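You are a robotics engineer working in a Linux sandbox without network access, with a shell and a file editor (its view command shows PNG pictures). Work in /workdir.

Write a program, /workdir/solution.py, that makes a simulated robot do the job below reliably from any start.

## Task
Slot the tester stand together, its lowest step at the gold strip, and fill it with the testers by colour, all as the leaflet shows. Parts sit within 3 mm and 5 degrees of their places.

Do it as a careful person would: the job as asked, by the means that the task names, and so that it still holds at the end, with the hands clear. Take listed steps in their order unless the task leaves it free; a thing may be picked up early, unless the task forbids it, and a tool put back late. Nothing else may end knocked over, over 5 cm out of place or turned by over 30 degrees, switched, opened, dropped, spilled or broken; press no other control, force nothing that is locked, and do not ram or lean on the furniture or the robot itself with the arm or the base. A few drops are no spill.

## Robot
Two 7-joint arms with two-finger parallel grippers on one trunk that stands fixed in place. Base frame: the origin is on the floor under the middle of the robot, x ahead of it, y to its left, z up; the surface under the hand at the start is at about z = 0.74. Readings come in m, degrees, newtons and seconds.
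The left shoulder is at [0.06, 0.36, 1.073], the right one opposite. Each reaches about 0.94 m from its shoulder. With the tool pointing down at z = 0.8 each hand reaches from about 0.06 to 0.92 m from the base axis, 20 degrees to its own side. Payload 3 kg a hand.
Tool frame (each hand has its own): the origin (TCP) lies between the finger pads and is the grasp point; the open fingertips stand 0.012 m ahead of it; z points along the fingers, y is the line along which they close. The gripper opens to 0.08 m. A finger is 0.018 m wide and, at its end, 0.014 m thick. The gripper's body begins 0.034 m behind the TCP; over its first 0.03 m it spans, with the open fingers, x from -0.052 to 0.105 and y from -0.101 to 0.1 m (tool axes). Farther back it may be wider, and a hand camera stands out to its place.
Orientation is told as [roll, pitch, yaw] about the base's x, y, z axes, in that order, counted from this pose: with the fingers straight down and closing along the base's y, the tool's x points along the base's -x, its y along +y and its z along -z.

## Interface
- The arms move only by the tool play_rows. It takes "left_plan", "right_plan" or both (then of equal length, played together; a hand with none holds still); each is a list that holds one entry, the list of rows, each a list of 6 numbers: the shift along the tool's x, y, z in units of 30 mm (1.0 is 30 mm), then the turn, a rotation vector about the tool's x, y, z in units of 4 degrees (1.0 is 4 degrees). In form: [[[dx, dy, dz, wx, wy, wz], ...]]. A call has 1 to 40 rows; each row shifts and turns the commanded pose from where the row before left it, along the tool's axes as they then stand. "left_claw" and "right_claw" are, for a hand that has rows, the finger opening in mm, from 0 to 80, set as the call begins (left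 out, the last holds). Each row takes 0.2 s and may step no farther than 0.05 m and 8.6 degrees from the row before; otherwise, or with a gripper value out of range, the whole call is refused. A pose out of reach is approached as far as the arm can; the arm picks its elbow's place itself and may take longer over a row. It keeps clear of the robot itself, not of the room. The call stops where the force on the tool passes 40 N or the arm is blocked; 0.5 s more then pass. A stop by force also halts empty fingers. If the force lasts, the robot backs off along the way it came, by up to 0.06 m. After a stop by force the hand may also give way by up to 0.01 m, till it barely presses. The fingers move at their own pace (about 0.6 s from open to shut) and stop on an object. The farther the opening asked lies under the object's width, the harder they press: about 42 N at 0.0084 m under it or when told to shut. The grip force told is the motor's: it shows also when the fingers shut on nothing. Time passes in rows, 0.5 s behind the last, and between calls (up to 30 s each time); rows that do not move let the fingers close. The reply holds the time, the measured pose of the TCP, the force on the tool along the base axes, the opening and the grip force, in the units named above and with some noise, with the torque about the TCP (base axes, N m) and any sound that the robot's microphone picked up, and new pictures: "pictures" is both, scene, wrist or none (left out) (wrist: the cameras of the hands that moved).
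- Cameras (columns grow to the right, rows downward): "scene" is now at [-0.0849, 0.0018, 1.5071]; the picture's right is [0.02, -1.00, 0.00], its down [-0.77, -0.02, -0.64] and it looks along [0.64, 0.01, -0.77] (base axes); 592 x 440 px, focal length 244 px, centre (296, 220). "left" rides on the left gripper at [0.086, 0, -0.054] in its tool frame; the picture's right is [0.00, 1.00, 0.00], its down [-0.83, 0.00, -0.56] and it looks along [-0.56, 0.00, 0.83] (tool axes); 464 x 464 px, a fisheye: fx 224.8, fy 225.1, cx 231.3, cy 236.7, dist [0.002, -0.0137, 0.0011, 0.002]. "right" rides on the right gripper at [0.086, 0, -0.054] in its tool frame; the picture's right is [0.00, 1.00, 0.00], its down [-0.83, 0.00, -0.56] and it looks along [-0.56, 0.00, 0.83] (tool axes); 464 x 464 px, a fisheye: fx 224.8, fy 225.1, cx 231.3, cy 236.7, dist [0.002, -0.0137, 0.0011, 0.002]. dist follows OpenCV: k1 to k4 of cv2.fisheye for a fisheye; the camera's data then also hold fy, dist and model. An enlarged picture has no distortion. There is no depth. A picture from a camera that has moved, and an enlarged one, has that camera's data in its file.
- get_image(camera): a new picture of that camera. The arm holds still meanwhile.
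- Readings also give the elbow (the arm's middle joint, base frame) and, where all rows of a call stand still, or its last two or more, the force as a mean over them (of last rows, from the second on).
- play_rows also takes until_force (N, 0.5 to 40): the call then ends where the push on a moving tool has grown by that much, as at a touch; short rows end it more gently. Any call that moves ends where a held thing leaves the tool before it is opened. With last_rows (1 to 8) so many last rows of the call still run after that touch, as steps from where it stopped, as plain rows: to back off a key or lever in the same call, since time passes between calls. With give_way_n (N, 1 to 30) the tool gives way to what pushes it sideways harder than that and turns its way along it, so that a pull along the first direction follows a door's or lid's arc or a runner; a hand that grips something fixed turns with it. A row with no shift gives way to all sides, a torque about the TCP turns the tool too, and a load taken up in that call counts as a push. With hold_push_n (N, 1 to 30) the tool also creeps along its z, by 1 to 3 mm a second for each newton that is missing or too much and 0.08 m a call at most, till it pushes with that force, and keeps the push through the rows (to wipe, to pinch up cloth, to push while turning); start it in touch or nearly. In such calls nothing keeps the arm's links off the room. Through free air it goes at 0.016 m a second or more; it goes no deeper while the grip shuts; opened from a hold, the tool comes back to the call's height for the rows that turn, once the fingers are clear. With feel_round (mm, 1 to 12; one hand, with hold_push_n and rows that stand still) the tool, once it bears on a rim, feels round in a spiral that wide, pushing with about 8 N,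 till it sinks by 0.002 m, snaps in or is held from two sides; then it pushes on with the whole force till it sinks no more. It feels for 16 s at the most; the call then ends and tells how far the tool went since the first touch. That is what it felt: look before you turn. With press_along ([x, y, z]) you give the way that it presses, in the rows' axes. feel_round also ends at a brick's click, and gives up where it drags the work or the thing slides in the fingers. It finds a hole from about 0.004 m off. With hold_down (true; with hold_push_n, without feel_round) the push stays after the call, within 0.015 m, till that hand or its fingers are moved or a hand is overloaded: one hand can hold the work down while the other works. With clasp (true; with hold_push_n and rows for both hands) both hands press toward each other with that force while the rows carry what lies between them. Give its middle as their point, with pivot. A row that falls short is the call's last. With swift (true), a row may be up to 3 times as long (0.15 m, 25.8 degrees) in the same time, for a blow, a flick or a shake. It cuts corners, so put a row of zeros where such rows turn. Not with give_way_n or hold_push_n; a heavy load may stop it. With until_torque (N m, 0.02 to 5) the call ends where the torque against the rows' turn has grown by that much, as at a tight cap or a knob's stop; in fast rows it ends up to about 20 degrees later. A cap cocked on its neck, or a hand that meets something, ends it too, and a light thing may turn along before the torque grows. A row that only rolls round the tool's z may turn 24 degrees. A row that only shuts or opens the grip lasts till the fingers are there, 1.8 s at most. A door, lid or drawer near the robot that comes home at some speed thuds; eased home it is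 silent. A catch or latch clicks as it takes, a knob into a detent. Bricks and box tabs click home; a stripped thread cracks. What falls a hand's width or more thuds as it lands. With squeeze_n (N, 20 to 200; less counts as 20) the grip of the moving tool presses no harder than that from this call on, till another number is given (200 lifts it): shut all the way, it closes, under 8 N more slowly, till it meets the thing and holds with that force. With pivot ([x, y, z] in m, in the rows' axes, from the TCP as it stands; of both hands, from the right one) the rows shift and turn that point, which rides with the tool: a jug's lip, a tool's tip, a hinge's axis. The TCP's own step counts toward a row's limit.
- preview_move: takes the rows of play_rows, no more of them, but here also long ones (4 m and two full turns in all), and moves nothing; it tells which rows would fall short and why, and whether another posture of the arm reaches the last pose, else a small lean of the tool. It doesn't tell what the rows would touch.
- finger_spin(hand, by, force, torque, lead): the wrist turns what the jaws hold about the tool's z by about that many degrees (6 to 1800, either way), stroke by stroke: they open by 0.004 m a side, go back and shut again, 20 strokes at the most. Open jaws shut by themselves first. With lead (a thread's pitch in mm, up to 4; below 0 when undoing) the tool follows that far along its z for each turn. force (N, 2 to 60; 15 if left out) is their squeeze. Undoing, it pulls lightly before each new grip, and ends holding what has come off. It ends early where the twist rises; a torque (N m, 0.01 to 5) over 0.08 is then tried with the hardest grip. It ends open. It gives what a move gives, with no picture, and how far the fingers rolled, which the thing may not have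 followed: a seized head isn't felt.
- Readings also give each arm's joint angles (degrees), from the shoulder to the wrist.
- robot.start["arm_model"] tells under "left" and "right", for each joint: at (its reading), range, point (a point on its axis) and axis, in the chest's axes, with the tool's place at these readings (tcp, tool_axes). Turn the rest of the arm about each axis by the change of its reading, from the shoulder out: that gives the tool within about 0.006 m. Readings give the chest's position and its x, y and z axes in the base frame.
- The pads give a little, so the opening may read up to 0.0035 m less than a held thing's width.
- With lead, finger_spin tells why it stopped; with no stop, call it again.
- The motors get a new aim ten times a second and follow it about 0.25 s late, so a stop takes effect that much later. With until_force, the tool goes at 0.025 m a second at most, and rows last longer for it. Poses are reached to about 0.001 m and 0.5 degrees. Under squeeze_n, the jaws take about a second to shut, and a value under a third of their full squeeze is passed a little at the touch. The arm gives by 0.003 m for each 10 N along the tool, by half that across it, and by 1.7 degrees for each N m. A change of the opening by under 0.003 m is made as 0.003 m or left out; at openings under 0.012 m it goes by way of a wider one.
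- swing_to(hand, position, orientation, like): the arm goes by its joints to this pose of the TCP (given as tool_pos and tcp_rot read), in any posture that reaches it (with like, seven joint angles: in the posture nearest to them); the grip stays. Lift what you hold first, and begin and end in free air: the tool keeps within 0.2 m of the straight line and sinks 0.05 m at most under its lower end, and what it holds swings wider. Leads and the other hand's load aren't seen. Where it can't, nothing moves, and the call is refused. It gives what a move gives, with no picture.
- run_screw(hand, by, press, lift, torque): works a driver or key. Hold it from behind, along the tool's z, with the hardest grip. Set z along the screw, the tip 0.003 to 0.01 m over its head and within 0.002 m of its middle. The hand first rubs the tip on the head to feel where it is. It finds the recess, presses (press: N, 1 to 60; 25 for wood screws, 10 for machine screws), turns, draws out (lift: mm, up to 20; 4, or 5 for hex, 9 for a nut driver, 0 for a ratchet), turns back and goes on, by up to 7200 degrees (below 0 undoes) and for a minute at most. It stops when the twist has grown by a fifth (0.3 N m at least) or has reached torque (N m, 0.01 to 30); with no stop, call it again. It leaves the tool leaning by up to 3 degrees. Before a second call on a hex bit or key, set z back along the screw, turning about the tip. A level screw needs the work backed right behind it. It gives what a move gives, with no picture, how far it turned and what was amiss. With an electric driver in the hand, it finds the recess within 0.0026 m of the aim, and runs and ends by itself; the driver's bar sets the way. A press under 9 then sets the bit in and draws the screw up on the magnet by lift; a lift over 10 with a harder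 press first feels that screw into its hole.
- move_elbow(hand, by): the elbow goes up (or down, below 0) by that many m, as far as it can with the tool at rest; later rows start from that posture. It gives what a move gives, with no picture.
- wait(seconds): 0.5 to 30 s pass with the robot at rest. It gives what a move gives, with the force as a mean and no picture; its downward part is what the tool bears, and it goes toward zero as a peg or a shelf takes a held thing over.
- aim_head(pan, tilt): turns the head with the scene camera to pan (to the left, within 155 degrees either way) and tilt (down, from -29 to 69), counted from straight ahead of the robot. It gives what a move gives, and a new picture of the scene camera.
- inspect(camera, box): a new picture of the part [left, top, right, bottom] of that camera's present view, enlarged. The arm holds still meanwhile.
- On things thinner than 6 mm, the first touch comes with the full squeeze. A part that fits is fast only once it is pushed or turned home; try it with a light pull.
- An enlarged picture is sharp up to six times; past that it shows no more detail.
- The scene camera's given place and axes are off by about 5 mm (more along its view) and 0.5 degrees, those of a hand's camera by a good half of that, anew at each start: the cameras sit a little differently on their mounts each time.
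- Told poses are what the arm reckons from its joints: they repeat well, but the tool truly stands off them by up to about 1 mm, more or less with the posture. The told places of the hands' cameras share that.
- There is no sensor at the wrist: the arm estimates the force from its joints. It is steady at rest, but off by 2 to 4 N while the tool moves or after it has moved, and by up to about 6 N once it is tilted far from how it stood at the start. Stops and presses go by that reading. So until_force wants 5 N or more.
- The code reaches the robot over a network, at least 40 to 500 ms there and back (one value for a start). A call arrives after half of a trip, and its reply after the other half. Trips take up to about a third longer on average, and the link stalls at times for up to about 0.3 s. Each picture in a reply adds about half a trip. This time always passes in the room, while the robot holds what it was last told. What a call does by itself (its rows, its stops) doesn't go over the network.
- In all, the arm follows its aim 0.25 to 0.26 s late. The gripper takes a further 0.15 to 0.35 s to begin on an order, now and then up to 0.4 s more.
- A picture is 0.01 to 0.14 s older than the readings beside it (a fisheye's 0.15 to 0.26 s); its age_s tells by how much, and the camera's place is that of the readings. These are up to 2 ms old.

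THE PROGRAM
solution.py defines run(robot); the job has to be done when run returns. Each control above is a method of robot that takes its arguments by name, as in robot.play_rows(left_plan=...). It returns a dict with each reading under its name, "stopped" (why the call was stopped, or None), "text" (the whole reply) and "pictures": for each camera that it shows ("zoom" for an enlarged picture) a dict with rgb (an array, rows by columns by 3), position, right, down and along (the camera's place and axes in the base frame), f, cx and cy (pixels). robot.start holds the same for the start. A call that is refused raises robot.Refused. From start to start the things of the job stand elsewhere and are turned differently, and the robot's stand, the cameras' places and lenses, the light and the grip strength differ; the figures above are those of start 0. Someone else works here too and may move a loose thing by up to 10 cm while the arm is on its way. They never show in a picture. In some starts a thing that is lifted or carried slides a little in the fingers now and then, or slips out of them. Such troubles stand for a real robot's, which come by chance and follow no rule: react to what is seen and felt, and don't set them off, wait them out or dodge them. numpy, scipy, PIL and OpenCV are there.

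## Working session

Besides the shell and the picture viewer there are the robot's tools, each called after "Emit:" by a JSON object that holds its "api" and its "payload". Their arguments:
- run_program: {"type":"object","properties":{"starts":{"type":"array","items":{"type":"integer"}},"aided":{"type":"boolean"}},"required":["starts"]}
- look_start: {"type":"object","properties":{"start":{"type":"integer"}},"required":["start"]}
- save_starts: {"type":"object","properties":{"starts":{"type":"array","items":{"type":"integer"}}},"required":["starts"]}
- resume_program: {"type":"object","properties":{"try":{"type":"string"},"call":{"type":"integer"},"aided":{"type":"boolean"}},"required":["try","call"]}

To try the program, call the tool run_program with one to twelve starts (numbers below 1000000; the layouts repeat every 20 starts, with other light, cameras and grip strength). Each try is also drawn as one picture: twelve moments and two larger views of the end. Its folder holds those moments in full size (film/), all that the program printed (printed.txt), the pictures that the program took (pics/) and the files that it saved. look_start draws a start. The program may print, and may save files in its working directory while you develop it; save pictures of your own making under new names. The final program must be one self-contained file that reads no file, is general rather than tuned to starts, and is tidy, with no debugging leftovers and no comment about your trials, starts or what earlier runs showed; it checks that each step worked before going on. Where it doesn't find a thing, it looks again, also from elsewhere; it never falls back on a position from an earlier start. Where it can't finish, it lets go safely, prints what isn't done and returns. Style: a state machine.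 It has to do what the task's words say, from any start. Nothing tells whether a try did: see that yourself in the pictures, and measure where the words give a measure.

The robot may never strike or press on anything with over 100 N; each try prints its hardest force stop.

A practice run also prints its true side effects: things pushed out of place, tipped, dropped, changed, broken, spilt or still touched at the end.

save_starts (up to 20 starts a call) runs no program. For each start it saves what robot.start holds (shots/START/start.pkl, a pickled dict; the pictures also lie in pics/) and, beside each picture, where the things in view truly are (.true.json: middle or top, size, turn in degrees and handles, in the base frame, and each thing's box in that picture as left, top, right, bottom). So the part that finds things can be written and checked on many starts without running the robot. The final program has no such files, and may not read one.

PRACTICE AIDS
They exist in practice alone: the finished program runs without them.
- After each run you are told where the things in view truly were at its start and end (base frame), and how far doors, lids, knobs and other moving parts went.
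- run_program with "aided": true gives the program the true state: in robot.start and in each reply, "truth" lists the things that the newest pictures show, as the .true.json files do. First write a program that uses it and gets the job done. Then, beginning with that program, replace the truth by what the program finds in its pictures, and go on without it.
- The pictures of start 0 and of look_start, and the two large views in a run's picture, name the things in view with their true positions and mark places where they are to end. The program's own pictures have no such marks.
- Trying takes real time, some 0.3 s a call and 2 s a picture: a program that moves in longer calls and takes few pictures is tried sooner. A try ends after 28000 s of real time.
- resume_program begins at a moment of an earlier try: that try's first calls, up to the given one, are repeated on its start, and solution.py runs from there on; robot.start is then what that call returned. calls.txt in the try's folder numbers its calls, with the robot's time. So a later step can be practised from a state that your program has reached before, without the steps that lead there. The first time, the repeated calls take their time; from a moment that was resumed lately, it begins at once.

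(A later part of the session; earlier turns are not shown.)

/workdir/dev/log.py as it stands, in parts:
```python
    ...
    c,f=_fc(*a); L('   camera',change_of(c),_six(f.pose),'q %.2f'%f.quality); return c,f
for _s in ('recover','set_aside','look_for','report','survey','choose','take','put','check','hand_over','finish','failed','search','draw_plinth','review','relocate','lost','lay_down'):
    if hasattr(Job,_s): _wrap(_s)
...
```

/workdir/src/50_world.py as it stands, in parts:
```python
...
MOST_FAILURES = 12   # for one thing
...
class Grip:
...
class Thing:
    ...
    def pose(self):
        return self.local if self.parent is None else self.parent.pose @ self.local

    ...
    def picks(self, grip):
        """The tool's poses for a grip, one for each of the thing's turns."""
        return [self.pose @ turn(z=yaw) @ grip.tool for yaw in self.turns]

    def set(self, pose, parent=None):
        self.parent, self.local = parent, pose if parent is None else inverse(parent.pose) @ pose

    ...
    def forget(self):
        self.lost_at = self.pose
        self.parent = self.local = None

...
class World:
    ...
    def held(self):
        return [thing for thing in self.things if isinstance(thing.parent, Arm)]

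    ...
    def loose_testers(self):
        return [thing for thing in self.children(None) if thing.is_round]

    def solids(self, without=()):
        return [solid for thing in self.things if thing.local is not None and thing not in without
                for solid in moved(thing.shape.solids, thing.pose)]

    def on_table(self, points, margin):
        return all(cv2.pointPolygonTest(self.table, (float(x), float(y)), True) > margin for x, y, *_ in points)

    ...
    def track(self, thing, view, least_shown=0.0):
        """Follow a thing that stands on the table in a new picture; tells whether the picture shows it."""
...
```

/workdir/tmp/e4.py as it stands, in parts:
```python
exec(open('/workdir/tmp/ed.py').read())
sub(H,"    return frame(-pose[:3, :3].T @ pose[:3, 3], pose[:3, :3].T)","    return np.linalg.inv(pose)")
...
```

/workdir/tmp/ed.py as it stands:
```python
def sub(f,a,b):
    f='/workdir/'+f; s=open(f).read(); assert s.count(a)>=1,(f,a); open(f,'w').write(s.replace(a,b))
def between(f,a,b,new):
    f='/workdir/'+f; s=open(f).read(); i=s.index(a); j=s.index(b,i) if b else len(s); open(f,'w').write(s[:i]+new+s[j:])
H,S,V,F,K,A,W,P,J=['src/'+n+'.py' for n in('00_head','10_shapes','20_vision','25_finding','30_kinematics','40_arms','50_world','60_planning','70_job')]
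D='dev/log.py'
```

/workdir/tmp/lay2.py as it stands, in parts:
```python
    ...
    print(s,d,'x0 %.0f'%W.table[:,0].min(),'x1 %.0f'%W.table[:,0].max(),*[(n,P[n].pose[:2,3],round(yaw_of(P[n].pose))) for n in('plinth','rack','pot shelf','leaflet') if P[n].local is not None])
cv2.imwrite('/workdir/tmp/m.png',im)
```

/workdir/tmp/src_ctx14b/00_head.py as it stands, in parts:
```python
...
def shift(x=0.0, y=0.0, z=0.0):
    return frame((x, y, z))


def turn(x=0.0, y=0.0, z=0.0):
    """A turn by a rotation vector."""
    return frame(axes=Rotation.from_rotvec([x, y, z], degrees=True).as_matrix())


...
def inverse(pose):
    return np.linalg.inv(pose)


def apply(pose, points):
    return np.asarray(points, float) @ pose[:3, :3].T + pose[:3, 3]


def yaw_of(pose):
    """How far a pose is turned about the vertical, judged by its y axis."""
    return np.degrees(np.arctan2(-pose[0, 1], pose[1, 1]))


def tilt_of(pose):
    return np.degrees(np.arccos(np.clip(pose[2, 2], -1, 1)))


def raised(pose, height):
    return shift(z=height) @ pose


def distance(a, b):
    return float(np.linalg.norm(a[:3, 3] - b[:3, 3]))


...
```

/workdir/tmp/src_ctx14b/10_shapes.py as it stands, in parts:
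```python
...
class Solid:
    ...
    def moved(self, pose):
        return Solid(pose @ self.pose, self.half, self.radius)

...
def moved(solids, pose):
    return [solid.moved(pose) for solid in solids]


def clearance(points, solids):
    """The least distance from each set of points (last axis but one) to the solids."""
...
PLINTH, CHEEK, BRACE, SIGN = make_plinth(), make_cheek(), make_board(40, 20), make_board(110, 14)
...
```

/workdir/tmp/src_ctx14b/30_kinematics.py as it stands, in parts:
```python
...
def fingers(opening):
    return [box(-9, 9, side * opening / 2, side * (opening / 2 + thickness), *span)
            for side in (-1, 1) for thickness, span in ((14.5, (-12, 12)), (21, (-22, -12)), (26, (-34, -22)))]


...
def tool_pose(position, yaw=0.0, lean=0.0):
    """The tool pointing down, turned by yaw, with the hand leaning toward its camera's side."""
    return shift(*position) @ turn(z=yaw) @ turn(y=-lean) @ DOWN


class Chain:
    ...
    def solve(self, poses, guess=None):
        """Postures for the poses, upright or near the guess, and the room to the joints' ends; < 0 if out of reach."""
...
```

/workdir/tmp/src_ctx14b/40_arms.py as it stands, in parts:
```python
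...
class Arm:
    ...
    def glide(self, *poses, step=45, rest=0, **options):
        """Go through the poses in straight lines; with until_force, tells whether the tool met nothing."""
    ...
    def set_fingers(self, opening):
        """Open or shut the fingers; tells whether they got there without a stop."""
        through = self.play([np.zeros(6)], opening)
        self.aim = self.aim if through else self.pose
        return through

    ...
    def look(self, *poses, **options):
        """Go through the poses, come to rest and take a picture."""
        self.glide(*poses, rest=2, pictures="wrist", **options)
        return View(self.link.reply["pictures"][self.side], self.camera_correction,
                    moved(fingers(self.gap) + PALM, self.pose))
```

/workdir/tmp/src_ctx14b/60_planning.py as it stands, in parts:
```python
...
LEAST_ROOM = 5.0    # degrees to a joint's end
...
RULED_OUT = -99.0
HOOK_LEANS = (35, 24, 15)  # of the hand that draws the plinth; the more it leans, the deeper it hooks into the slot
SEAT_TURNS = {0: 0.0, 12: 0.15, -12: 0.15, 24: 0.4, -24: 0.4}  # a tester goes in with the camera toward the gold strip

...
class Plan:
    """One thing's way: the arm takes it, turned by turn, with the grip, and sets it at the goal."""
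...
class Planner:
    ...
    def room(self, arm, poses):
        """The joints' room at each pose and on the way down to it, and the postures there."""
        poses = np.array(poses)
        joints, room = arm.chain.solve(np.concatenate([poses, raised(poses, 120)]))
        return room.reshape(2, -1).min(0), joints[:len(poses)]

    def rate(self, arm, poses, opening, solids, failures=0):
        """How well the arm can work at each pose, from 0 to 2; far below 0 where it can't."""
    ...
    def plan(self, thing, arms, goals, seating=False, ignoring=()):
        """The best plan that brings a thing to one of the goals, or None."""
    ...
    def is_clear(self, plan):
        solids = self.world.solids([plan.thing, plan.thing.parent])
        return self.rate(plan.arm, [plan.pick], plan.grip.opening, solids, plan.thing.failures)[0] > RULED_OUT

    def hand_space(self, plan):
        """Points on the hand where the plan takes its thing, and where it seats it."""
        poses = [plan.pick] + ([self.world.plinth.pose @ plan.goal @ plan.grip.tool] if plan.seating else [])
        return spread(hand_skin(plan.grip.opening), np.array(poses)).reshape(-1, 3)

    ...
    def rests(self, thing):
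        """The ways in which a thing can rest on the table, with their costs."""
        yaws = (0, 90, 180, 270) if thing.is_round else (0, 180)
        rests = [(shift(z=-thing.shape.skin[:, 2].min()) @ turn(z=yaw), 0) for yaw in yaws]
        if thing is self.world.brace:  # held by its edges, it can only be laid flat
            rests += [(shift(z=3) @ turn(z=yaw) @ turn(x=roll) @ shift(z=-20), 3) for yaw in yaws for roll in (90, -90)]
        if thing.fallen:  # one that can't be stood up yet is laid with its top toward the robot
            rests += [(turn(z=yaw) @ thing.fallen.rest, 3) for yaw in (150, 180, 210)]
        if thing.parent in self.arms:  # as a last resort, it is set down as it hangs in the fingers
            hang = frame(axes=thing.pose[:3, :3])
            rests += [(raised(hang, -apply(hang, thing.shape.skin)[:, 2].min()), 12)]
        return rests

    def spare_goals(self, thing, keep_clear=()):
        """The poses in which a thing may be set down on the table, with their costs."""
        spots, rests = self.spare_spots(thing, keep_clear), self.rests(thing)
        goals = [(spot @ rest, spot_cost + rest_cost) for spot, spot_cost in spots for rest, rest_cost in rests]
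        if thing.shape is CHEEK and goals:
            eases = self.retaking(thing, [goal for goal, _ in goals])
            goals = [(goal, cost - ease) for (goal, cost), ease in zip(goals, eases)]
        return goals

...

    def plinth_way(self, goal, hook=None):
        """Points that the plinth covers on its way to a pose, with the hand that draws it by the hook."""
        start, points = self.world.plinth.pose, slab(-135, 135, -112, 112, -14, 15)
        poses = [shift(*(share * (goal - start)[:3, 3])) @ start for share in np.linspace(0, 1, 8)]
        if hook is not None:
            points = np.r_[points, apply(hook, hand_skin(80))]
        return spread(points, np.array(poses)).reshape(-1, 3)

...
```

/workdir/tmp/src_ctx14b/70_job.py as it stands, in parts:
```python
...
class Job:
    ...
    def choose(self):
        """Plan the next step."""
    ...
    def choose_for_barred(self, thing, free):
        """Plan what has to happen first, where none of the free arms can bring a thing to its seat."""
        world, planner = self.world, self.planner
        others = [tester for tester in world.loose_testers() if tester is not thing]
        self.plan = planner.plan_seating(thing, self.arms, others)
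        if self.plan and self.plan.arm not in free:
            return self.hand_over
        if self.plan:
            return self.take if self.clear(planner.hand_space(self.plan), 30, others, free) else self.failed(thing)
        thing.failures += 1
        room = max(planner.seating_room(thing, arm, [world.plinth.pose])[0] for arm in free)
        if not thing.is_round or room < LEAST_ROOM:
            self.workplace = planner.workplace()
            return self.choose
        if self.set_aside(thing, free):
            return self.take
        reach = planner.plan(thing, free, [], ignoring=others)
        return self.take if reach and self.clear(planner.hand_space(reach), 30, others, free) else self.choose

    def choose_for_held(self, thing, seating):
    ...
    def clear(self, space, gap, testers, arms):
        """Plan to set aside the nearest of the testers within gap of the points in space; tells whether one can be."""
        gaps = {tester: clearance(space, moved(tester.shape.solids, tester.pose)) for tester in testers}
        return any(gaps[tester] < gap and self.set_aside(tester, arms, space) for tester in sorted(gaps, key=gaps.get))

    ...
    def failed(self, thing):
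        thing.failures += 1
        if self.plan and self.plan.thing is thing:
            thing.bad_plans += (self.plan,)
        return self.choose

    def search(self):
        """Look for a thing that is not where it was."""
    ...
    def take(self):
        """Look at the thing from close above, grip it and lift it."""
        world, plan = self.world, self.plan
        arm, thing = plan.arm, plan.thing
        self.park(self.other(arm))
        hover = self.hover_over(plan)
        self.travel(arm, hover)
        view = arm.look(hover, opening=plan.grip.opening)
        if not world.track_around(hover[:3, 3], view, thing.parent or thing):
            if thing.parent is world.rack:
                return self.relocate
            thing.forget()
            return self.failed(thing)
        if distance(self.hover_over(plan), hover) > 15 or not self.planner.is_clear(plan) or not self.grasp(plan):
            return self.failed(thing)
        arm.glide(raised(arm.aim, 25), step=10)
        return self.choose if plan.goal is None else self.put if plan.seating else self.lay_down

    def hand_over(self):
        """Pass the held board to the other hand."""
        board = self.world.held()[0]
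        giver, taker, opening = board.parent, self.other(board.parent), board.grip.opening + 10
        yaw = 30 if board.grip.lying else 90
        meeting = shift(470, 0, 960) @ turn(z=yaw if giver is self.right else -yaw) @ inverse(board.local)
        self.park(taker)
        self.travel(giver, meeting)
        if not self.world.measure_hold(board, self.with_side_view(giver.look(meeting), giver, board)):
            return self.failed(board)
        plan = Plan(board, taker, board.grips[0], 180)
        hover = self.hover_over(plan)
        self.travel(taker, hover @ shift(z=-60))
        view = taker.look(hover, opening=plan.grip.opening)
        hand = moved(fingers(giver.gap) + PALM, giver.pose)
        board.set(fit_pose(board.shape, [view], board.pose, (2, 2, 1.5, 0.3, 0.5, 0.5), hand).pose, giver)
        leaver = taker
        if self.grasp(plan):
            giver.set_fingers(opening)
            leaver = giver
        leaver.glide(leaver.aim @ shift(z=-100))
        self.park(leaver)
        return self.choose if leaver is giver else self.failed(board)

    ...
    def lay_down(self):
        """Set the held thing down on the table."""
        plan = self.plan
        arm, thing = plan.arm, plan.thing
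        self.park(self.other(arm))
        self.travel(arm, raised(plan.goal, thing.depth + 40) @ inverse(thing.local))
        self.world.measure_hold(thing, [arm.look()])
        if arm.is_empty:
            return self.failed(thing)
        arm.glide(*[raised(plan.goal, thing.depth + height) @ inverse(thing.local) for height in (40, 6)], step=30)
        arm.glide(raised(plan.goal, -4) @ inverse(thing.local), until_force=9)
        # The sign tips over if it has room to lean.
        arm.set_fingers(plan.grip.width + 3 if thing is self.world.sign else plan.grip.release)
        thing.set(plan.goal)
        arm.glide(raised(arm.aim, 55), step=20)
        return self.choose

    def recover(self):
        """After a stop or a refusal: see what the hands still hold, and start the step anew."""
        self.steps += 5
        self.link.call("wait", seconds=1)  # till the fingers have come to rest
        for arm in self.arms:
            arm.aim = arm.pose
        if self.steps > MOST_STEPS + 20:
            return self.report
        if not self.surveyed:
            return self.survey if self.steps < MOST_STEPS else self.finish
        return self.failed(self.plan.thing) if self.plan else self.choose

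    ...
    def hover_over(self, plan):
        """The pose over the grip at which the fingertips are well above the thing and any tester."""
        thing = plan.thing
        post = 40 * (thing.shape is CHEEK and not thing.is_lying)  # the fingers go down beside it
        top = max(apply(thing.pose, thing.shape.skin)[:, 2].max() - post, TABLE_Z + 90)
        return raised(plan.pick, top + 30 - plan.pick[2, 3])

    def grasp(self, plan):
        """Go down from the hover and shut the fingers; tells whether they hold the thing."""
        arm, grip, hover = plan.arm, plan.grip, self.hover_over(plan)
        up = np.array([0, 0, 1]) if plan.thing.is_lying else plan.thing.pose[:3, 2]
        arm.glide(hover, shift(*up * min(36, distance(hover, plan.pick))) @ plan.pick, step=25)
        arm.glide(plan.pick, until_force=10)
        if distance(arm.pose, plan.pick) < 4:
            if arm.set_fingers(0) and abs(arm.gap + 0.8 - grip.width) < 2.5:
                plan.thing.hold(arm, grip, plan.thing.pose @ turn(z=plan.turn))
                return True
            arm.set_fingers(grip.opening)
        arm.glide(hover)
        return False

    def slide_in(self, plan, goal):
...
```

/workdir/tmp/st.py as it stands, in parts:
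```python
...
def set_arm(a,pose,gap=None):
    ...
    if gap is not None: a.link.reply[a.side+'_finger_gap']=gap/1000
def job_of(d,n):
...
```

```bash
cd /workdir && cat > tmp/fuzz3.py <<'EOF'
# a tester lies near where it stood: is there a plan?
exec(open('/workdir/tmp/st.py').read())
import re,time
def park(J,a,held): set_arm(a,tool_pose((360,600*(1 if a is J.left else -1),1130),-(42 if held else 72)*(1 if a is J.left else -1),28),6 if held else 30)
def cases(d):
    seen={}
    for l in open(f'/workdir/runs/{d}/log.txt'):
        m=re.search(r'#(\d+) STATE take (\w+ (spray|dropper|pot)) .*seating True',l)
        if m and m.group(2) not in seen: seen[m.group(2)]=int(m.group(1))
    return seen
def make(d,name,n,seed):
    J,P=job_of(d,n); W=J.world; t=P[name]; rg=np.random.default_rng(seed); p0=t.pose
    for a in J.arms: park(J,a,False)
    for k in range(50):
        yaw=rg.uniform(0,360); t.set(shift(*(p0[:2,3]+rg.normal(size=2)*25),740)@turn(z=yaw)@shift(t.shape.height/2)@t.fallen.rest)
        sk=apply(t.pose,t.shape.skin)
        if clearance(sk,W.solids([t]))>0 and W.on_table([sk.mean(0)],5): return J,P,t
def dry(d,name,n,seed):
    m=make(d,name,n,seed)
    if not m: return
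    J,P,t=m; W=J.world; out=[]; p0=t.pose; t0=time.time()
    gap=clearance(apply(t.pose,t.shape.skin),W.solids(W.testers))
    for k in range(30):
        if t.parent is W.plinth or t.failures>=MOST_FAILURES: break
        st=J.choose(); s=st.__name__; p=J.plan
        if s=='take':
            gi=[i for i,g in enumerate(p.thing.grips) if g is p.grip][0]
            if p.seating: p.thing.parent,p.thing.local=W.plinth,p.goal; out.append(p.thing.name[:3]+p.arm.side[0].upper()+str(gi))
            else: p.thing.set(p.goal); out.append('ASIDE(%s%s%d%s)'%(p.thing.name[:3],p.arm.side[0].upper(),gi,'L' if p.thing.is_lying else ''))
        elif s=='choose': out.append('?')
        elif s=='shove': out.append('SHOVE'); t.set(J.plan.goal)
        else: out.append(s); break
    print('OK  ' if t.parent is W.plinth else 'FAIL',d,name,n,seed,p0[:2,3].round(),'gap %.0f'%gap,' '.join(out),'%.0fs'%(time.time()-t0),flush=True)
if __name__=='__main__' and sys.argv[0].endswith('fuzz3.py'):
  for s in sys.argv[2:]:
    d='050_start'+s
    for i,(name,n) in enumerate(cases(d).items()):
        if re.search(sys.argv[1],name):
            try: dry(d,name,n,int(s)*100+i)
            except FileNotFoundError: pass
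EOF
export OMP_NUM_THREADS=1; (timeout 560 python3 tmp/fuzz3.py . 340 341 342 343 344 345 > tmp/f3a.txt 2>&1 &  timeout 560 python3 tmp/fuzz3.py . 346 347 348 349 350 351 > tmp/f3b.txt 2>&1; wait); cat tmp/f3a.txt tmp/f3b.txt | cut -c1-150 | grep -v "^OK" ; cat tmp/f3a.txt tmp/f3b.txt | cut -c1-4 | sort | uniq -c
```

```text
FAIL 050_start340 pink spray 237 34000 [397.   6.] gap 21 ? ? ? ? ? ? ? ? ? ? ? ? 19s
FAIL 050_start340 orange dropper 341 34006 [382. 144.] gap 24 ? ? ? ? ? ? ? ? ? ? ? ? 21s
FAIL 050_start340 white pot 388 34008 [ 416. -213.] gap 71 ? ? ? ? ? ? ? ? ? ? ? ? ASIDE(whiR9L) ASIDE(whiR8L) ASIDE(whiR8L) ASIDE(whiR8L) ASIDE(whiR8
FAIL 050_start342 teal spray 217 34202 [644. 528.] gap 200 ASIDE(teaL8L) ASIDE(teaL8L) ASIDE(teaL8L) ASIDE(teaL8L) ASIDE(teaL8L) ASIDE(teaL8L) ASIDE(t
FAIL 050_start342 blue dropper 309 34207 [ 412. -123.] gap 20 ? ? ? ? ? ? ? ? ? ? ? ? 26s
FAIL 050_start343 pink spray 192 34300 [446.  49.] gap 16 ? ? ? ? ? ? ? ? ? ? ? ? 21s
FAIL 050_start346 pink spray 299 34600 [573.  70.] gap 8 ? ? ? ? ? ? ? ? ? ? ? ? 15s
FAIL 050_start347 teal spray 275 34702 [498.  83.] gap 63 ? ? ? ? ? ? ? ? ? ? ? ? 19s
FAIL 050_start348 black spray 278 34803 [ 435. -219.] gap 4 ? ? ? ? ? ? ? ? ? ? ? ? 22s
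FAIL 050_start351 purple spray 202 35101 [ 413. -222.] gap 9 ASIDE(bluL0) ASIDE(purR9L) ASIDE(purR8L) ASIDE(purR8L) ASIDE(purR8L) ASIDE(purR8L) ASIDE(
FAIL 050_start351 teal spray 220 35102 [393.  42.] gap 23 ? ? ? ? ? ? ? ? ? ? ? ? 20s
FAIL 050_start351 orange dropper 293 35106 [369.  44.] gap 39 ? ? ? ? ? ? ? ? ? ? ? ? 24s
FAIL 050_start351 yellow pot 349 35109 [379. 350.] gap 200 ASIDE(yelL11L) ASIDE(yelL8L) ASIDE(yelL9L) ASIDE(yelL9L) ASIDE(yelL9L) ASIDE(yelL9L) ASIDE(
FAIL 050_start351 green pot 368 35110 [ 549. -407.] gap 93 ASIDE(greR8L) ASIDE(greR8L) ASIDE(greR8L) ASIDE(greR8L) ASIDE(greR8L) ASIDE(greR8L) ASIDE(g
     14 FAIL
    118 OK  
```

```bash
cd /workdir && cat > tmp/f3d.py <<'EOF'
exec(open('/workdir/tmp/fuzz3.py').read())
for d,name,n,seed in (('050_start342','teal spray',217,34202),('050_start351','yellow pot',349,35109),('050_start351','green pot',368,35110)):
    J,P,t=make(d,name,n,seed); W=J.world
    print(d,name,'table',W.table.min(0),W.table.max(0),'plinth',W.plinth.pose[:2,3],yaw_of(W.plinth.pose))
    for k in range(4):
        st=J.choose(); p=J.plan
        gi=[i for i,g in enumerate(p.thing.grips) if g is p.grip][0]
        print('  at',t.pose[:3,3],'axis',t.pose[:3,2],st.__name__,p.arm.side,gi)
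        for a in J.arms:
            for gi in (6,7):
                g=t.grips[gi]; picks=t.picks(g); k0=np.argmin([q[2,2] for q in picks])
                print('      ',a.side,gi,'rate',J.planner.rate(a,picks,g.opening,W.solids([t])).max(),'room',J.planner.room(a,[picks[k0]])[0],a.chain.solve([picks[k0]])[0])
        if p.seating: break
        p.thing.set(p.goal)
EOF
python3 tmp/f3d.py
```

```text
050_start342 teal spray table [ 296. -690.] [996. 718.] plinth [591.5  15.9] -101.44770870415836
  at [643.5 527.9 753.8] axis [-0.9 -0.4  0. ] take left 8
       left 6 rate -99.0 room [-16.3] [[   1.6   47.3  -12.9  139.6    5.7  -49.3 -165.8]]
       left 7 rate -99.0 room [-1.6] [[  -2.2   40.8  -10.2  140.2    3.5  -34.6 -168.3]]
       right 6 rate -99.0 room [-99.] [[  55.9  105.   -29.4   15.    -2.7   69.4 -125.1]]
       right 7 rate -99.0 room [-99.] [[  53.5  105.   -21.1   15.    -3.8   80.6 -132.8]]
  at [633.1 597.  753.8] axis [-0.9 -0.5  0. ] take left 8
       left 6 rate -99.0 room [-14.3] [[  -4.2   47.7  -13.5  137.5    6.   -47.3 -165.3]]
       left 7 rate -99.0 room [0.2] [[  -7.8   41.4  -11.1  138.     3.5  -32.8 -167.4]]
       right 6 rate -99.0 room [-99.] [[  57.6  105.   -26.7   15.    -3.3   72.2 -131.5]]
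       right 7 rate -99.0 room [-99.] [[  58.2  105.   -20.8   15.    -4.1   84.9 -138.1]]
  at [633.1 572.  753.8] axis [-0.9 -0.5  0. ] take left 8
       left 6 rate -99.0 room [-14.4] [[   2.9   48.1  -16.8  138.9    8.   -47.4 -161.4]]
       left 7 rate -99.0 room [-0.2] [[  -2.2   41.3  -13.1  139.4    5.5  -33.2 -165. ]]
       right 6 rate -99.0 room [-99.] [[  57.5  105.   -27.2   15.    -2.5   68.4 -131.5]]
       right 7 rate -99.0 room [-99.] [[  54.9  105.   -19.2   15.    -3.9   81.2 -139.3]]
  at [633.1 547.  753.8] axis [-0.9 -0.5  0. ] take left 8
       left 6 rate -99.0 room [-14.] [[  10.1   48.6  -20.   140.1    9.9  -47.  -157.4]]
       left 7 rate -99.0 room [-0.3] [[   3.8   41.4  -15.4  140.6    7.3  -33.3 -162.2]]
       right 6 rate -99.0 room [-99.] [[  55.4  105.   -26.6   15.    -2.3   64.7 -132.4]]
       right 7 rate -99.0 room [-99.] [[  54.3  105.   -19.3   15.    -3.    77.5 -139.7]]
050_start351 yellow pot table [ 288. -618.] [992. 782.] plinth [571.1  74.4] -91.69112383842088
  at [378.9 350.4 760.2] axis [-1.   0.1  0. ] take left 11
       left 6 rate -99.0 room [-99.] [[  19.6 -125.2   10.1  249.4   13.8    2.6 -184.1]]
       left 7 rate -99.0 room [-50.6] [[ 133.   -64.3 -153.1  172.4   -6.6  -83.6 -227.2]]
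       right 6 rate -99.0 room [27.8] [[ 85.1  71.2 -11.9  58.9 -50.4  61.8 -60.6]]
       right 7 rate -99.0 room [31.6] [[ 81.9  67.4 -10.   62.6 -41.1  55.4 -67.7]]
  at [537.8 335.2 760.2] axis [-0.9 -0.5  0. ] take left 8
       left 6 rate -99.0 room [21.1] [[  16.3   25.8   -1.6  145.3 -130.    47.4   -7.9]]
       left 7 rate 1.0309319623439108 room [23.6] [[   8.6   24.2    0.3  142.3 -128.2   32.5  -16.1]]
       right 6 rate -99.0 room [21.] [[ 87.1  78.  -48.5  75.9 -36.3  -4.7 -83.2]]
       right 7 rate 0.28970109561951285 room [31.8] [[  71.5   67.2  -23.    74.8  -35.4    6.4 -107.1]]
  at [615.5 325.  760.2] axis [-1.  0.  0.] take left 9
       left 6 rate -99.0 room [-31.6] [[  18.6   52.3  -12.1  140.3    3.6  -64.6 -167.3]]
       left 7 rate -99.0 room [-14.5] [[  12.1   43.1   -6.5  143.     2.2  -47.5 -173. ]]
       right 6 rate -99.0 room [-4.] [[ 63.6  91.2 -17.9  26.  -43.8  47.5 -86.1]]
       right 7 rate -99.0 room [-99.] [[  63.4   90.2  -21.3   25.8  -22.8   47.8 -100.1]]
  at [662.8 364.8 760.2] axis [-0.9  0.5  0. ] take left 9
       left 6 rate -99.0 room [-7.7] [[ -40.3   56.3   20.9  126.5  -47.8  -40.7 -195.1]]
       left 7 rate -99.0 room [4.5] [[ -35.4   48.5   17.9  127.9  -47.3  -28.5 -187.9]]
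       right 6 rate -99.0 room [-99.] [[ 59.8 105.  -38.9  15.  -16.4 117.9 -86.8]]
       right 7 rate -99.0 room [-99.] [[ 57.2 105.  -32.6  15.  -13.  115.2 -88.6]]
050_start351 green pot table [ 288. -618.] [992. 782.] plinth [571.2  73.8] -91.24355906772666
  at [ 548.9 -407.4  760.2] axis [0. 1. 0.] take right 8
       left 6 rate -99.0 room [-33.1] [[  33.4   99.6   63.5   37.2  -22.9   22.4 -242.1]]
       left 7 rate -99.0 room [-99.] [[  43.    94.3   40.6   26.8   -8.6   33.1 -234.5]]
       right 6 rate -99.0 room [45.4] [[ 21.6  36.6  -8.5 122.9 -58.8  57.8 -25.4]]
       right 7 rate 2.0 room [42.2] [[ 16.3  32.4  -7.7 126.9 -56.4  46.3 -30.2]]
  at [ 612.8 -460.2  760.2] axis [-0.9  0.5  0. ] take right 8
       left 6 rate -99.0 room [-99.] [[  53.1  106.2  -31.    27.7   -8.1   29.3 -123.8]]
       left 7 rate -99.0 room [-99.] [[  81.6   71.1  -26.3   43.8   -4.8   17.9 -131.6]]
       right 6 rate -99.0 room [-15.1] [[  43.2   62.4  -38.8  140.7   16.3  -48.1 -132.1]]
       right 7 rate -99.0 room [-5.2] [[  26.7   46.8  -26.1  141.4   14.3  -38.2 -150.2]]
  at [ 587.8 -510.2  760.2] axis [-0.9  0.5  0. ] take right 8
       left 6 rate -99.0 room [-99.] [[  52.3  107.2  -34.2   15.    -3.8   54.6 -124.5]]
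       left 7 rate -99.0 room [-99.] [[  53.1  105.   -22.9   15.    -3.    65.7 -135.5]]
       right 6 rate -99.0 room [-23.6] [[  28.3   58.9  -32.6  142.4   13.2  -56.6 -141.1]]
       right 7 rate -99.0 room [-11.1] [[  12.    44.8  -19.5  143.9   10.7  -44.1 -157.8]]
  at [ 662.8 -510.2  760.2] axis [-0.9  0.5  0. ] take right 8
       left 6 rate -99.0 room [-99.] [[  50.9  105.   -31.2   15.    -2.6   60.  -129.7]]
       left 7 rate -99.0 room [-99.] [[  49.5  105.   -20.9   15.    -3.1   69.  -140.5]]
       right 6 rate -99.0 room [-13.5] [[  26.2   59.3  -31.8  130.4   14.6  -46.5 -145.3]]
       right 7 rate -99.0 room [-0.6] [[  15.5   48.2  -23.   131.6   10.5  -33.6 -155.4]]
```

```bash
cd /workdir && cp -r src tmp/src_ctx15a && cat > tmp/f3e.py <<'EOF'
exec(open('/workdir/tmp/fuzz3.py').read())
C=[('050_start340','pink spray',237,34000),('050_start340','orange dropper',341,34006),('050_start342','blue dropper',309,34207),('050_start343','pink spray',192,34300),('050_start346','pink spray',299,34600),('050_start347','teal spray',275,34702),('050_start348','black spray',278,34803),('050_start351','teal spray',220,35102),('050_start351','orange dropper',293,35106),('050_start340','blue dropper',388,None)]
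if sys.argv[0].endswith('f3e.py'):
 for d,name,n,seed in C:
    if seed: J,P,t=make(d,name,n,seed)
    else: J,P=job_of(d,n); t=P[name]
    W=J.world; ok=[]
    solids=W.solids([t]+W.loose_testers())
    for h in (8,22,36,46,64,80):
      for lean in range(45,136,15):
        for roll in (0,180):
            tool=tool_pose((0,0,h),0,lean)@shift(z=-3)@turn(z=roll)
            picks=[t.pose@turn(z=y)@tool for y in range(0,360,8)]; picks=[p for p in picks if p[2,2]<-0.5]
            w=27 if h<55 else 19
            if max(J.planner.rate(a,picks,w+9,solids,4).max() for a in J.arms)>-50: ok.append((h,lean,roll))
    loc=inverse(W.plinth.pose)@t.pose
    print(d,name,'on plinth frame',loc[:2,3],'axis',loc[:2,2],len(ok),ok[:14],flush=True)
EOF
timeout 550 python3 tmp/f3e.py
```

```text
050_start340 pink spray on plinth frame [-193.3    6.2] axis [0.3 0.9] 0 []
050_start340 orange dropper on plinth frame [-225.8  142.4] axis [ 1. -0.] 32 [(8, 90, 0), (8, 90, 180), (8, 105, 0), (8, 105, 180), (8, 120, 0), (8, 120, 180), (8, 135, 180), (22, 90, 0), (22, 90, 180), (22, 105, 0), (22, 105, 180), (22, 120, 0), (22, 120, 180), (22, 135, 180)]
050_start342 blue dropper on plinth frame [ 172.7 -146.4] axis [-1.  0.] 20 [(8, 75, 0), (8, 75, 180), (8, 90, 0), (8, 90, 180), (8, 105, 0), (8, 105, 180), (8, 120, 0), (8, 120, 180), (8, 135, 180), (22, 90, 0), (22, 90, 180), (22, 105, 0), (22, 105, 180), (22, 120, 0)]
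050_start343 pink spray on plinth frame [-26.9 158.6] axis [ 1.  -0.2] 0 []
050_start346 pink spray on plinth frame [  75.4 -133.2] axis [-1.  -0.1] 0 []
050_start347 teal spray on plinth frame [  11.5 -190.1] axis [1. 0.] 12 [(8, 90, 0), (8, 90, 180), (22, 90, 0), (22, 90, 180), (36, 90, 0), (36, 90, 180), (46, 90, 0), (46, 90, 180), (64, 90, 0), (64, 90, 180), (80, 90, 0), (80, 90, 180)]
050_start348 black spray on plinth frame [ 167.6 -195.3] axis [-0.8  0.6] 17 [(46, 90, 0), (46, 90, 180), (64, 75, 0), (64, 90, 0), (64, 90, 180), (64, 105, 0), (64, 105, 180), (64, 120, 0), (64, 120, 180), (64, 135, 180), (80, 90, 0), (80, 90, 180), (80, 105, 0), (80, 105, 180)]
050_start351 teal spray on plinth frame [  37.7 -177.3] axis [0.9 0.4] 10 [(8, 90, 0), (8, 90, 180), (22, 90, 0), (22, 90, 180), (36, 90, 0), (36, 90, 180), (46, 90, 0), (46, 90, 180), (64, 90, 0), (64, 90, 180)]
050_start351 orange dropper on plinth frame [  36. -201.] axis [-0.9  0.5] 24 [(8, 90, 0), (8, 90, 180), (8, 105, 0), (8, 105, 180), (8, 120, 180), (8, 135, 180), (22, 90, 0), (22, 90, 180), (22, 105, 0), (22, 105, 180), (22, 120, 180), (22, 135, 180), (36, 90, 0), (36, 90, 180)]
050_start340 blue dropper on plinth frame [-174.2  -32.3] axis [-0.1  1. ] 0 []
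```

```bash
cd /workdir && cat > tmp/slips2.py <<'EOF'
import glob,re,os
for d in sorted(glob.glob('runs/0*_start*')):
    f=d+'/log.txt'
    if not os.path.exists(f): continue
    L=[l for l in open(f).read().split('\n') if '  fit ' not in l]
    if len(L)<400: continue
    name=None; seq=None
    def flush():
        if seq and len(seq)>2 and min(g for g,_ in seq)<seq[0][0]-2.5: print(d[5:],name,' '.join('%.0f@%.0f'%(g,z-seq[0][1]) for g,z in seq[:7]))
    for l in L:
        m=re.search(r'STATE take (.*?) (left|right) turn',l)
        if m: flush(); name=m.group(1); side=m.group(2)[0]; seq=None
        m=re.search(r'(play_|swing) ([lr]) \d+ (\{.*?\})? *\[(.*?)\].*gap ([\d.]+)',l)
        if m and name and m.group(2)==side and re.search('dropper|spray',name):
            z=float(m.group(4).split()[2]); g=float(m.group(5))
            if m.group(3) and "claw': 0.0" in m.group(3): seq=[(g,z)]
            elif m.group(3) and 'claw' in m.group(3): flush(); seq=None
            elif seq is not None: seq.append((g,z))
EOF
python3 tmp/slips2.py
```

```text
016_start85 orange dropper 18@0 18@24 0@170 0@261 0@319 0@196 0@196
022_start113 brown dropper 18@0 11@24 10@150 10@149 10@150 10@146 10@126
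022_start129 red dropper 18@0 19@24 11@249 11@250 11@250 11@250 11@150
030_start147 brown dropper 18@0 11@25 11@115 11@130 11@130 11@144 11@124
030_start157 blue dropper 18@0 11@25 11@115 11@130 11@130 11@149 11@129
030_start166 orange dropper 18@0 11@24 11@130 11@130 11@147 11@127 11@127
033_start145 blue dropper 18@0 11@25 0@115 0@200 0@252 0@320
046_start324 red dropper 18@0 11@25 11@164 11@164 11@164 11@142 11@122
046_start330 red dropper 18@0 18@24 18@263 18@263 18@263 18@263 18@319
046_start330 orange dropper 18@0 18@24 18@238 18@238 18@238 18@319 18@138
046_start330 blue dropper 18@0 18@25 18@264 18@264 18@264 18@330 18@320
046_start336 brown dropper 18@0 11@25 11@64 11@130 11@130 11@141 11@120
050_start340 blue dropper 18@0 10@26 0@88 0@199 0@319 0@194 0@194
050_start348 brown dropper 18@0 11@25 11@139 11@130 11@130 11@148 11@128
```

```bash
cd /workdir && cat > tmp/e1.py <<'EOF'
exec(open('/workdir/tmp/ed.py').read())
# lying goals: only where the tester can be stood up afterwards
sub(P,'''        if thing.fallen:  # one that can't be stood up yet is laid with its top toward the robot
            rests += [(turn(z=yaw) @ thing.fallen.rest, 3) for yaw in (150, 180, 210)]
''','''        if thing.is_round and thing.is_lying:  # one that can't be stood up yet is laid where it can
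            rests += [(turn(z=yaw) @ thing.fallen.rest, 5) for yaw in range(0, 360, 45)]
''')
between(P,'''        if thing.shape is CHEEK and goals:''','''    def plinth_way''','''        poses = np.array([goal for goal, _ in goals]).reshape(-1, 4, 4)
        again = np.array([thing.shape is CHEEK or thing.is_round and tilt_of(pose) > 45 for pose in poses], bool)
        eases = np.zeros(len(poses))
        if again.any():
            eases[again] = self.retaking(thing, poses[again])
        return [(goal, cost - ease) for (goal, cost), ease in zip(goals, eases)]

    def retaking(self, thing, poses):
        """How well a thing can be taken at each pose: a cheek to seat it, a lying tester to stand it up."""
        solids, merits = self.world.solids([thing, *self.world.held()]), [np.full(len(poses), -10.0)]
        seat = self.world.plinth.pose @ thing.seat
        for arm in self.arms:
            if thing.is_round:
                grips = [grip for grip in thing.grips if grip.lying][:1]
            else:
                grips = [grip for grip in thing.upright_grips if self.room(arm, [seat @ grip.tool])[0] > LEAST_ROOM]
            merits += [self.rate(arm, poses @ grip.tool, grip.opening, solids) - grip.cost for grip in grips]
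        return np.max(merits, 0)

    def plan_shove(self, thing, arms):
        """The best way to roll a lying tester out of a tight spot with the shut fingers, or None."""
        shape, solids = thing.shape, self.world.solids([thing])
        spot, best, best_merit = thing.pose @ inverse(thing.fallen.rest), None, RULED_OUT / 2
        for arm, side, share, lean in product(arms, (1, -1), (0, -0.3, 0.3), (5, 25)):
            behind = np.interp((0.5 + share) * shape.height, shape.outline[:, 1], shape.outline[:, 0]) + 13
            start = spot @ tool_pose((share * shape.height, side * behind, 20), side * 90, lean)
            roll = shift(*-side * SHOVE_BY * spot[:3, 1])
            skin = apply(roll @ thing.pose, shape.skin)
            merit = self.rate(arm, [start, roll @ start], 0, solids, thing.failures).sum() - 3 * abs(share)
            if merit > best_merit and clearance(skin, solids) > 5 and self.world.on_table(skin[::4], 10):
                grip = Grip(inverse(thing.pose) @ start, 0, 0, lying=True)
                best, best_merit = Plan(thing, arm, grip, 0, roll @ thing.pose), merit
        return best

''')
sub(P,'''SEAT_TURNS =''','''SHOVE_BY = 50
SEAT_TURNS =''')
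sub(J,'''        return self.take if reach and self.clear(planner.hand_space(reach), 30, others, free) else self.choose
''','''        if reach and self.clear(planner.hand_space(reach), 30, others, free):
            return self.take
        self.plan = planner.plan_shove(thing, free) if thing.is_lying else None
        return self.take if self.plan else self.choose
''')
between(J,'''        if distance(self.hover_over(plan), hover) > 15''','''    def hand_over''','''        if distance(self.hover_over(plan), hover) > 15 or not self.planner.is_clear(plan):
            return self.failed(thing)
        if not plan.grip.width:
            return self.shove
        stand = thing.pose
        if not self.grasp(plan):
            return self.failed(thing)
        arm.glide(raised(arm.aim, 25), step=10)
        if arm.gap < plan.grip.width - 4:  # it has slid down, and hangs by its tip
            self.let_go(plan, stand)
            return self.failed(thing)
        return self.choose if plan.goal is None else self.put if plan.seating else self.lay_down

    def shove(self):
        """Roll a lying tester into the open with the shut fingers."""
        plan = self.plan
        arm, thing = plan.arm, plan.thing
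        if self.descend(plan):
            arm.glide(plan.goal @ plan.grip.tool, until_force=10)
            thing.set(plan.goal)
        if not self.world.track(thing, arm.look(raised(arm.aim, 130))):
            thing.forget()
        return self.choose

''')
between(J,'''        arm.glide(raised(plan.goal, -4) @ inverse(thing.local), until_force=9)''','''    def recover''','''        self.let_go(plan, plan.goal)
        return self.choose

''')
between(J,'''    def grasp(self, plan):''','''            if arm.set_fingers(0)''','''    def descend(self, plan):
        """Go down from the hover to the grip; tells whether the tool gets there."""
        hover, up = self.hover_over(plan), np.array([0, 0, 1]) if plan.thing.is_lying else plan.thing.pose[:3, 2]
        plan.arm.glide(hover, shift(*up * min(36, distance(hover, plan.pick))) @ plan.pick, step=25)
        plan.arm.glide(plan.pick, until_force=10)
        return distance(plan.arm.pose, plan.pick) < 4

    def grasp(self, plan):
        """Go down from the hover and shut the fingers; tells whether they hold the thing."""
        arm, grip = plan.arm, plan.grip
        if self.descend(plan):
''')
sub(J,'''        arm.glide(hover)
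        return False
''','''        arm.glide(self.hover_over(plan))
        return False

    def let_go(self, plan, goal):
        """Lower the held thing till it stands on the table, open the fingers and back away."""
        arm, thing = plan.arm, plan.thing
        arm.glide(raised(goal, -4) @ inverse(thing.local), until_force=9)
        # The sign tips over if it has room to lean.
        arm.set_fingers(plan.grip.width + 3 if thing is self.world.sign else plan.grip.release)
        thing.set(goal)
        arm.glide(raised(arm.aim, 55), step=20)
''')
sub(D,"'lost','lay_down')","'lost','lay_down','shove')")
sub('tmp/fuzz3.py',"""        if s=='take':
""","""        if s=='take' and not p.grip.width: out.append('SHOVE'); t.set(p.goal)
        elif s=='take':
""")
EOF
python3 tmp/e1.py && cat > tmp/f3f.py <<'EOF'
exec(open('/workdir/tmp/fuzz3.py').read())
import glob
L=[l.split() for f in ('tmp/f3a.txt','tmp/f3b.txt') for l in open(f) if l.startswith('FAIL')]
for l in L[int(sys.argv[1])::2]: dry(l[1],l[2]+' '+l[3],int(l[4]),int(l[5]))
EOF
export OMP_NUM_THREADS=1; (timeout 560 python3 tmp/f3f.py 0 > tmp/f3c.txt 2>&1 &  timeout 560 python3 tmp/f3f.py 1 > tmp/f3d.txt 2>&1; wait); cat tmp/f3c.txt tmp/f3d.txt | cut -c1-190
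```

```text
FAIL 050_start340 pink spray 237 34000 [397.   6.] gap 21 ? ? ? ? ? ? ? ? ? ? ? ? 43s
FAIL 050_start340 white pot 388 34008 [ 416. -213.] gap 71 ? SHOVE ? ? ? ? ? ? ? ? ? ? ASIDE(yelL0) ? ? ? ? ? ? ? ? ? ? ? ? 108s
FAIL 050_start342 blue dropper 309 34207 [ 412. -123.] gap 20 SHOVE SHOVE SHOVE SHOVE SHOVE SHOVE SHOVE SHOVE SHOVE SHOVE SHOVE SHOVE 59s
FAIL 050_start346 pink spray 299 34600 [573.  70.] gap 8 ? ? ? ? ? ? ? ? ? ? ? ? 45s
FAIL 050_start348 black spray 278 34803 [ 435. -219.] gap 4 ? ? ? ? ? ? ? ? ? ? ? ? 39s
FAIL 050_start351 teal spray 220 35102 [393.  42.] gap 23 ? ? ? ? ? ? ? ? ? ? ? ? 46s
OK   050_start351 yellow pot 349 35109 [379. 350.] gap 200 ASIDE(yelL11L) ASIDE(yelL6) yelL0 20s
OK   050_start340 orange dropper 341 34006 [382. 144.] gap 24 SHOVE oraR9 4s
OK   050_start342 teal spray 217 34202 [644. 528.] gap 200 ASIDE(teaL8L) teaL6 4s
FAIL 050_start343 pink spray 192 34300 [446.  49.] gap 16 ? ? ? ? ? ? ? ? ? ? ? ? 40s
FAIL 050_start347 teal spray 275 34702 [498.  83.] gap 63 ? ? ? ? ? ? ? ? ? ? ? ? 42s
OK   050_start351 purple spray 202 35101 [ 413. -222.] gap 9 ASIDE(bluL0) ASIDE(purR9L) purR6 13s
OK   050_start351 orange dropper 293 35106 [369.  44.] gap 39 SHOVE oraL9 5s
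OK   050_start351 green pot 368 35110 [ 549. -407.] gap 93 ASIDE(greR8L) greR6 5s
```

```bash
cd /workdir && cat > tmp/f3g.py <<'EOF'
exec(open('/workdir/tmp/f3e.py').read())
im=[]
for d,name,n,seed in C+[('050_start340','white pot',388,34008)]:
    if seed: J,P,t=make(d,name,n,seed)
    else: J,P=job_of(d,n); t=P[name]
    W=J.world; c=t.pose[:2,3]
    I=np.full((400,400,3),255,np.uint8); px=lambda p:np.round(np.c_[200-(p[:,1]-c[1]),200-(p[:,0]-c[0])]).astype(np.int32)
    cv2.polylines(I,[px(W.table)],True,(255,0,0))
    for th in W.things:
        if th.local is None: continue
        for s in moved(th.shape.solids,th.pose): cv2.polylines(I,[cv2.convexHull(px(s.skin(5)))],True,(0,0,255) if th is t else (0,0,0))
    p=J.planner.plan_shove(t,J.arms)
    for o in W.loose_testers():
        if o is not t: o.local=None
    p2=J.planner.plan_shove(t,J.arms)
    cv2.putText(I,'%s %s %s %s'%(d[-3:],name,bool(p),bool(p2)),(5,15),0,0.5,(0,0,0)); im.append(I)
im+= [np.zeros_like(I)]*(12-len(im))
cv2.imwrite('tmp/m.png',np.vstack([np.hstack(im[k:k+4]) for k in (0,4,8)]))
EOF
timeout 550 python3 tmp/f3g.py
```

```text
(no output)
```

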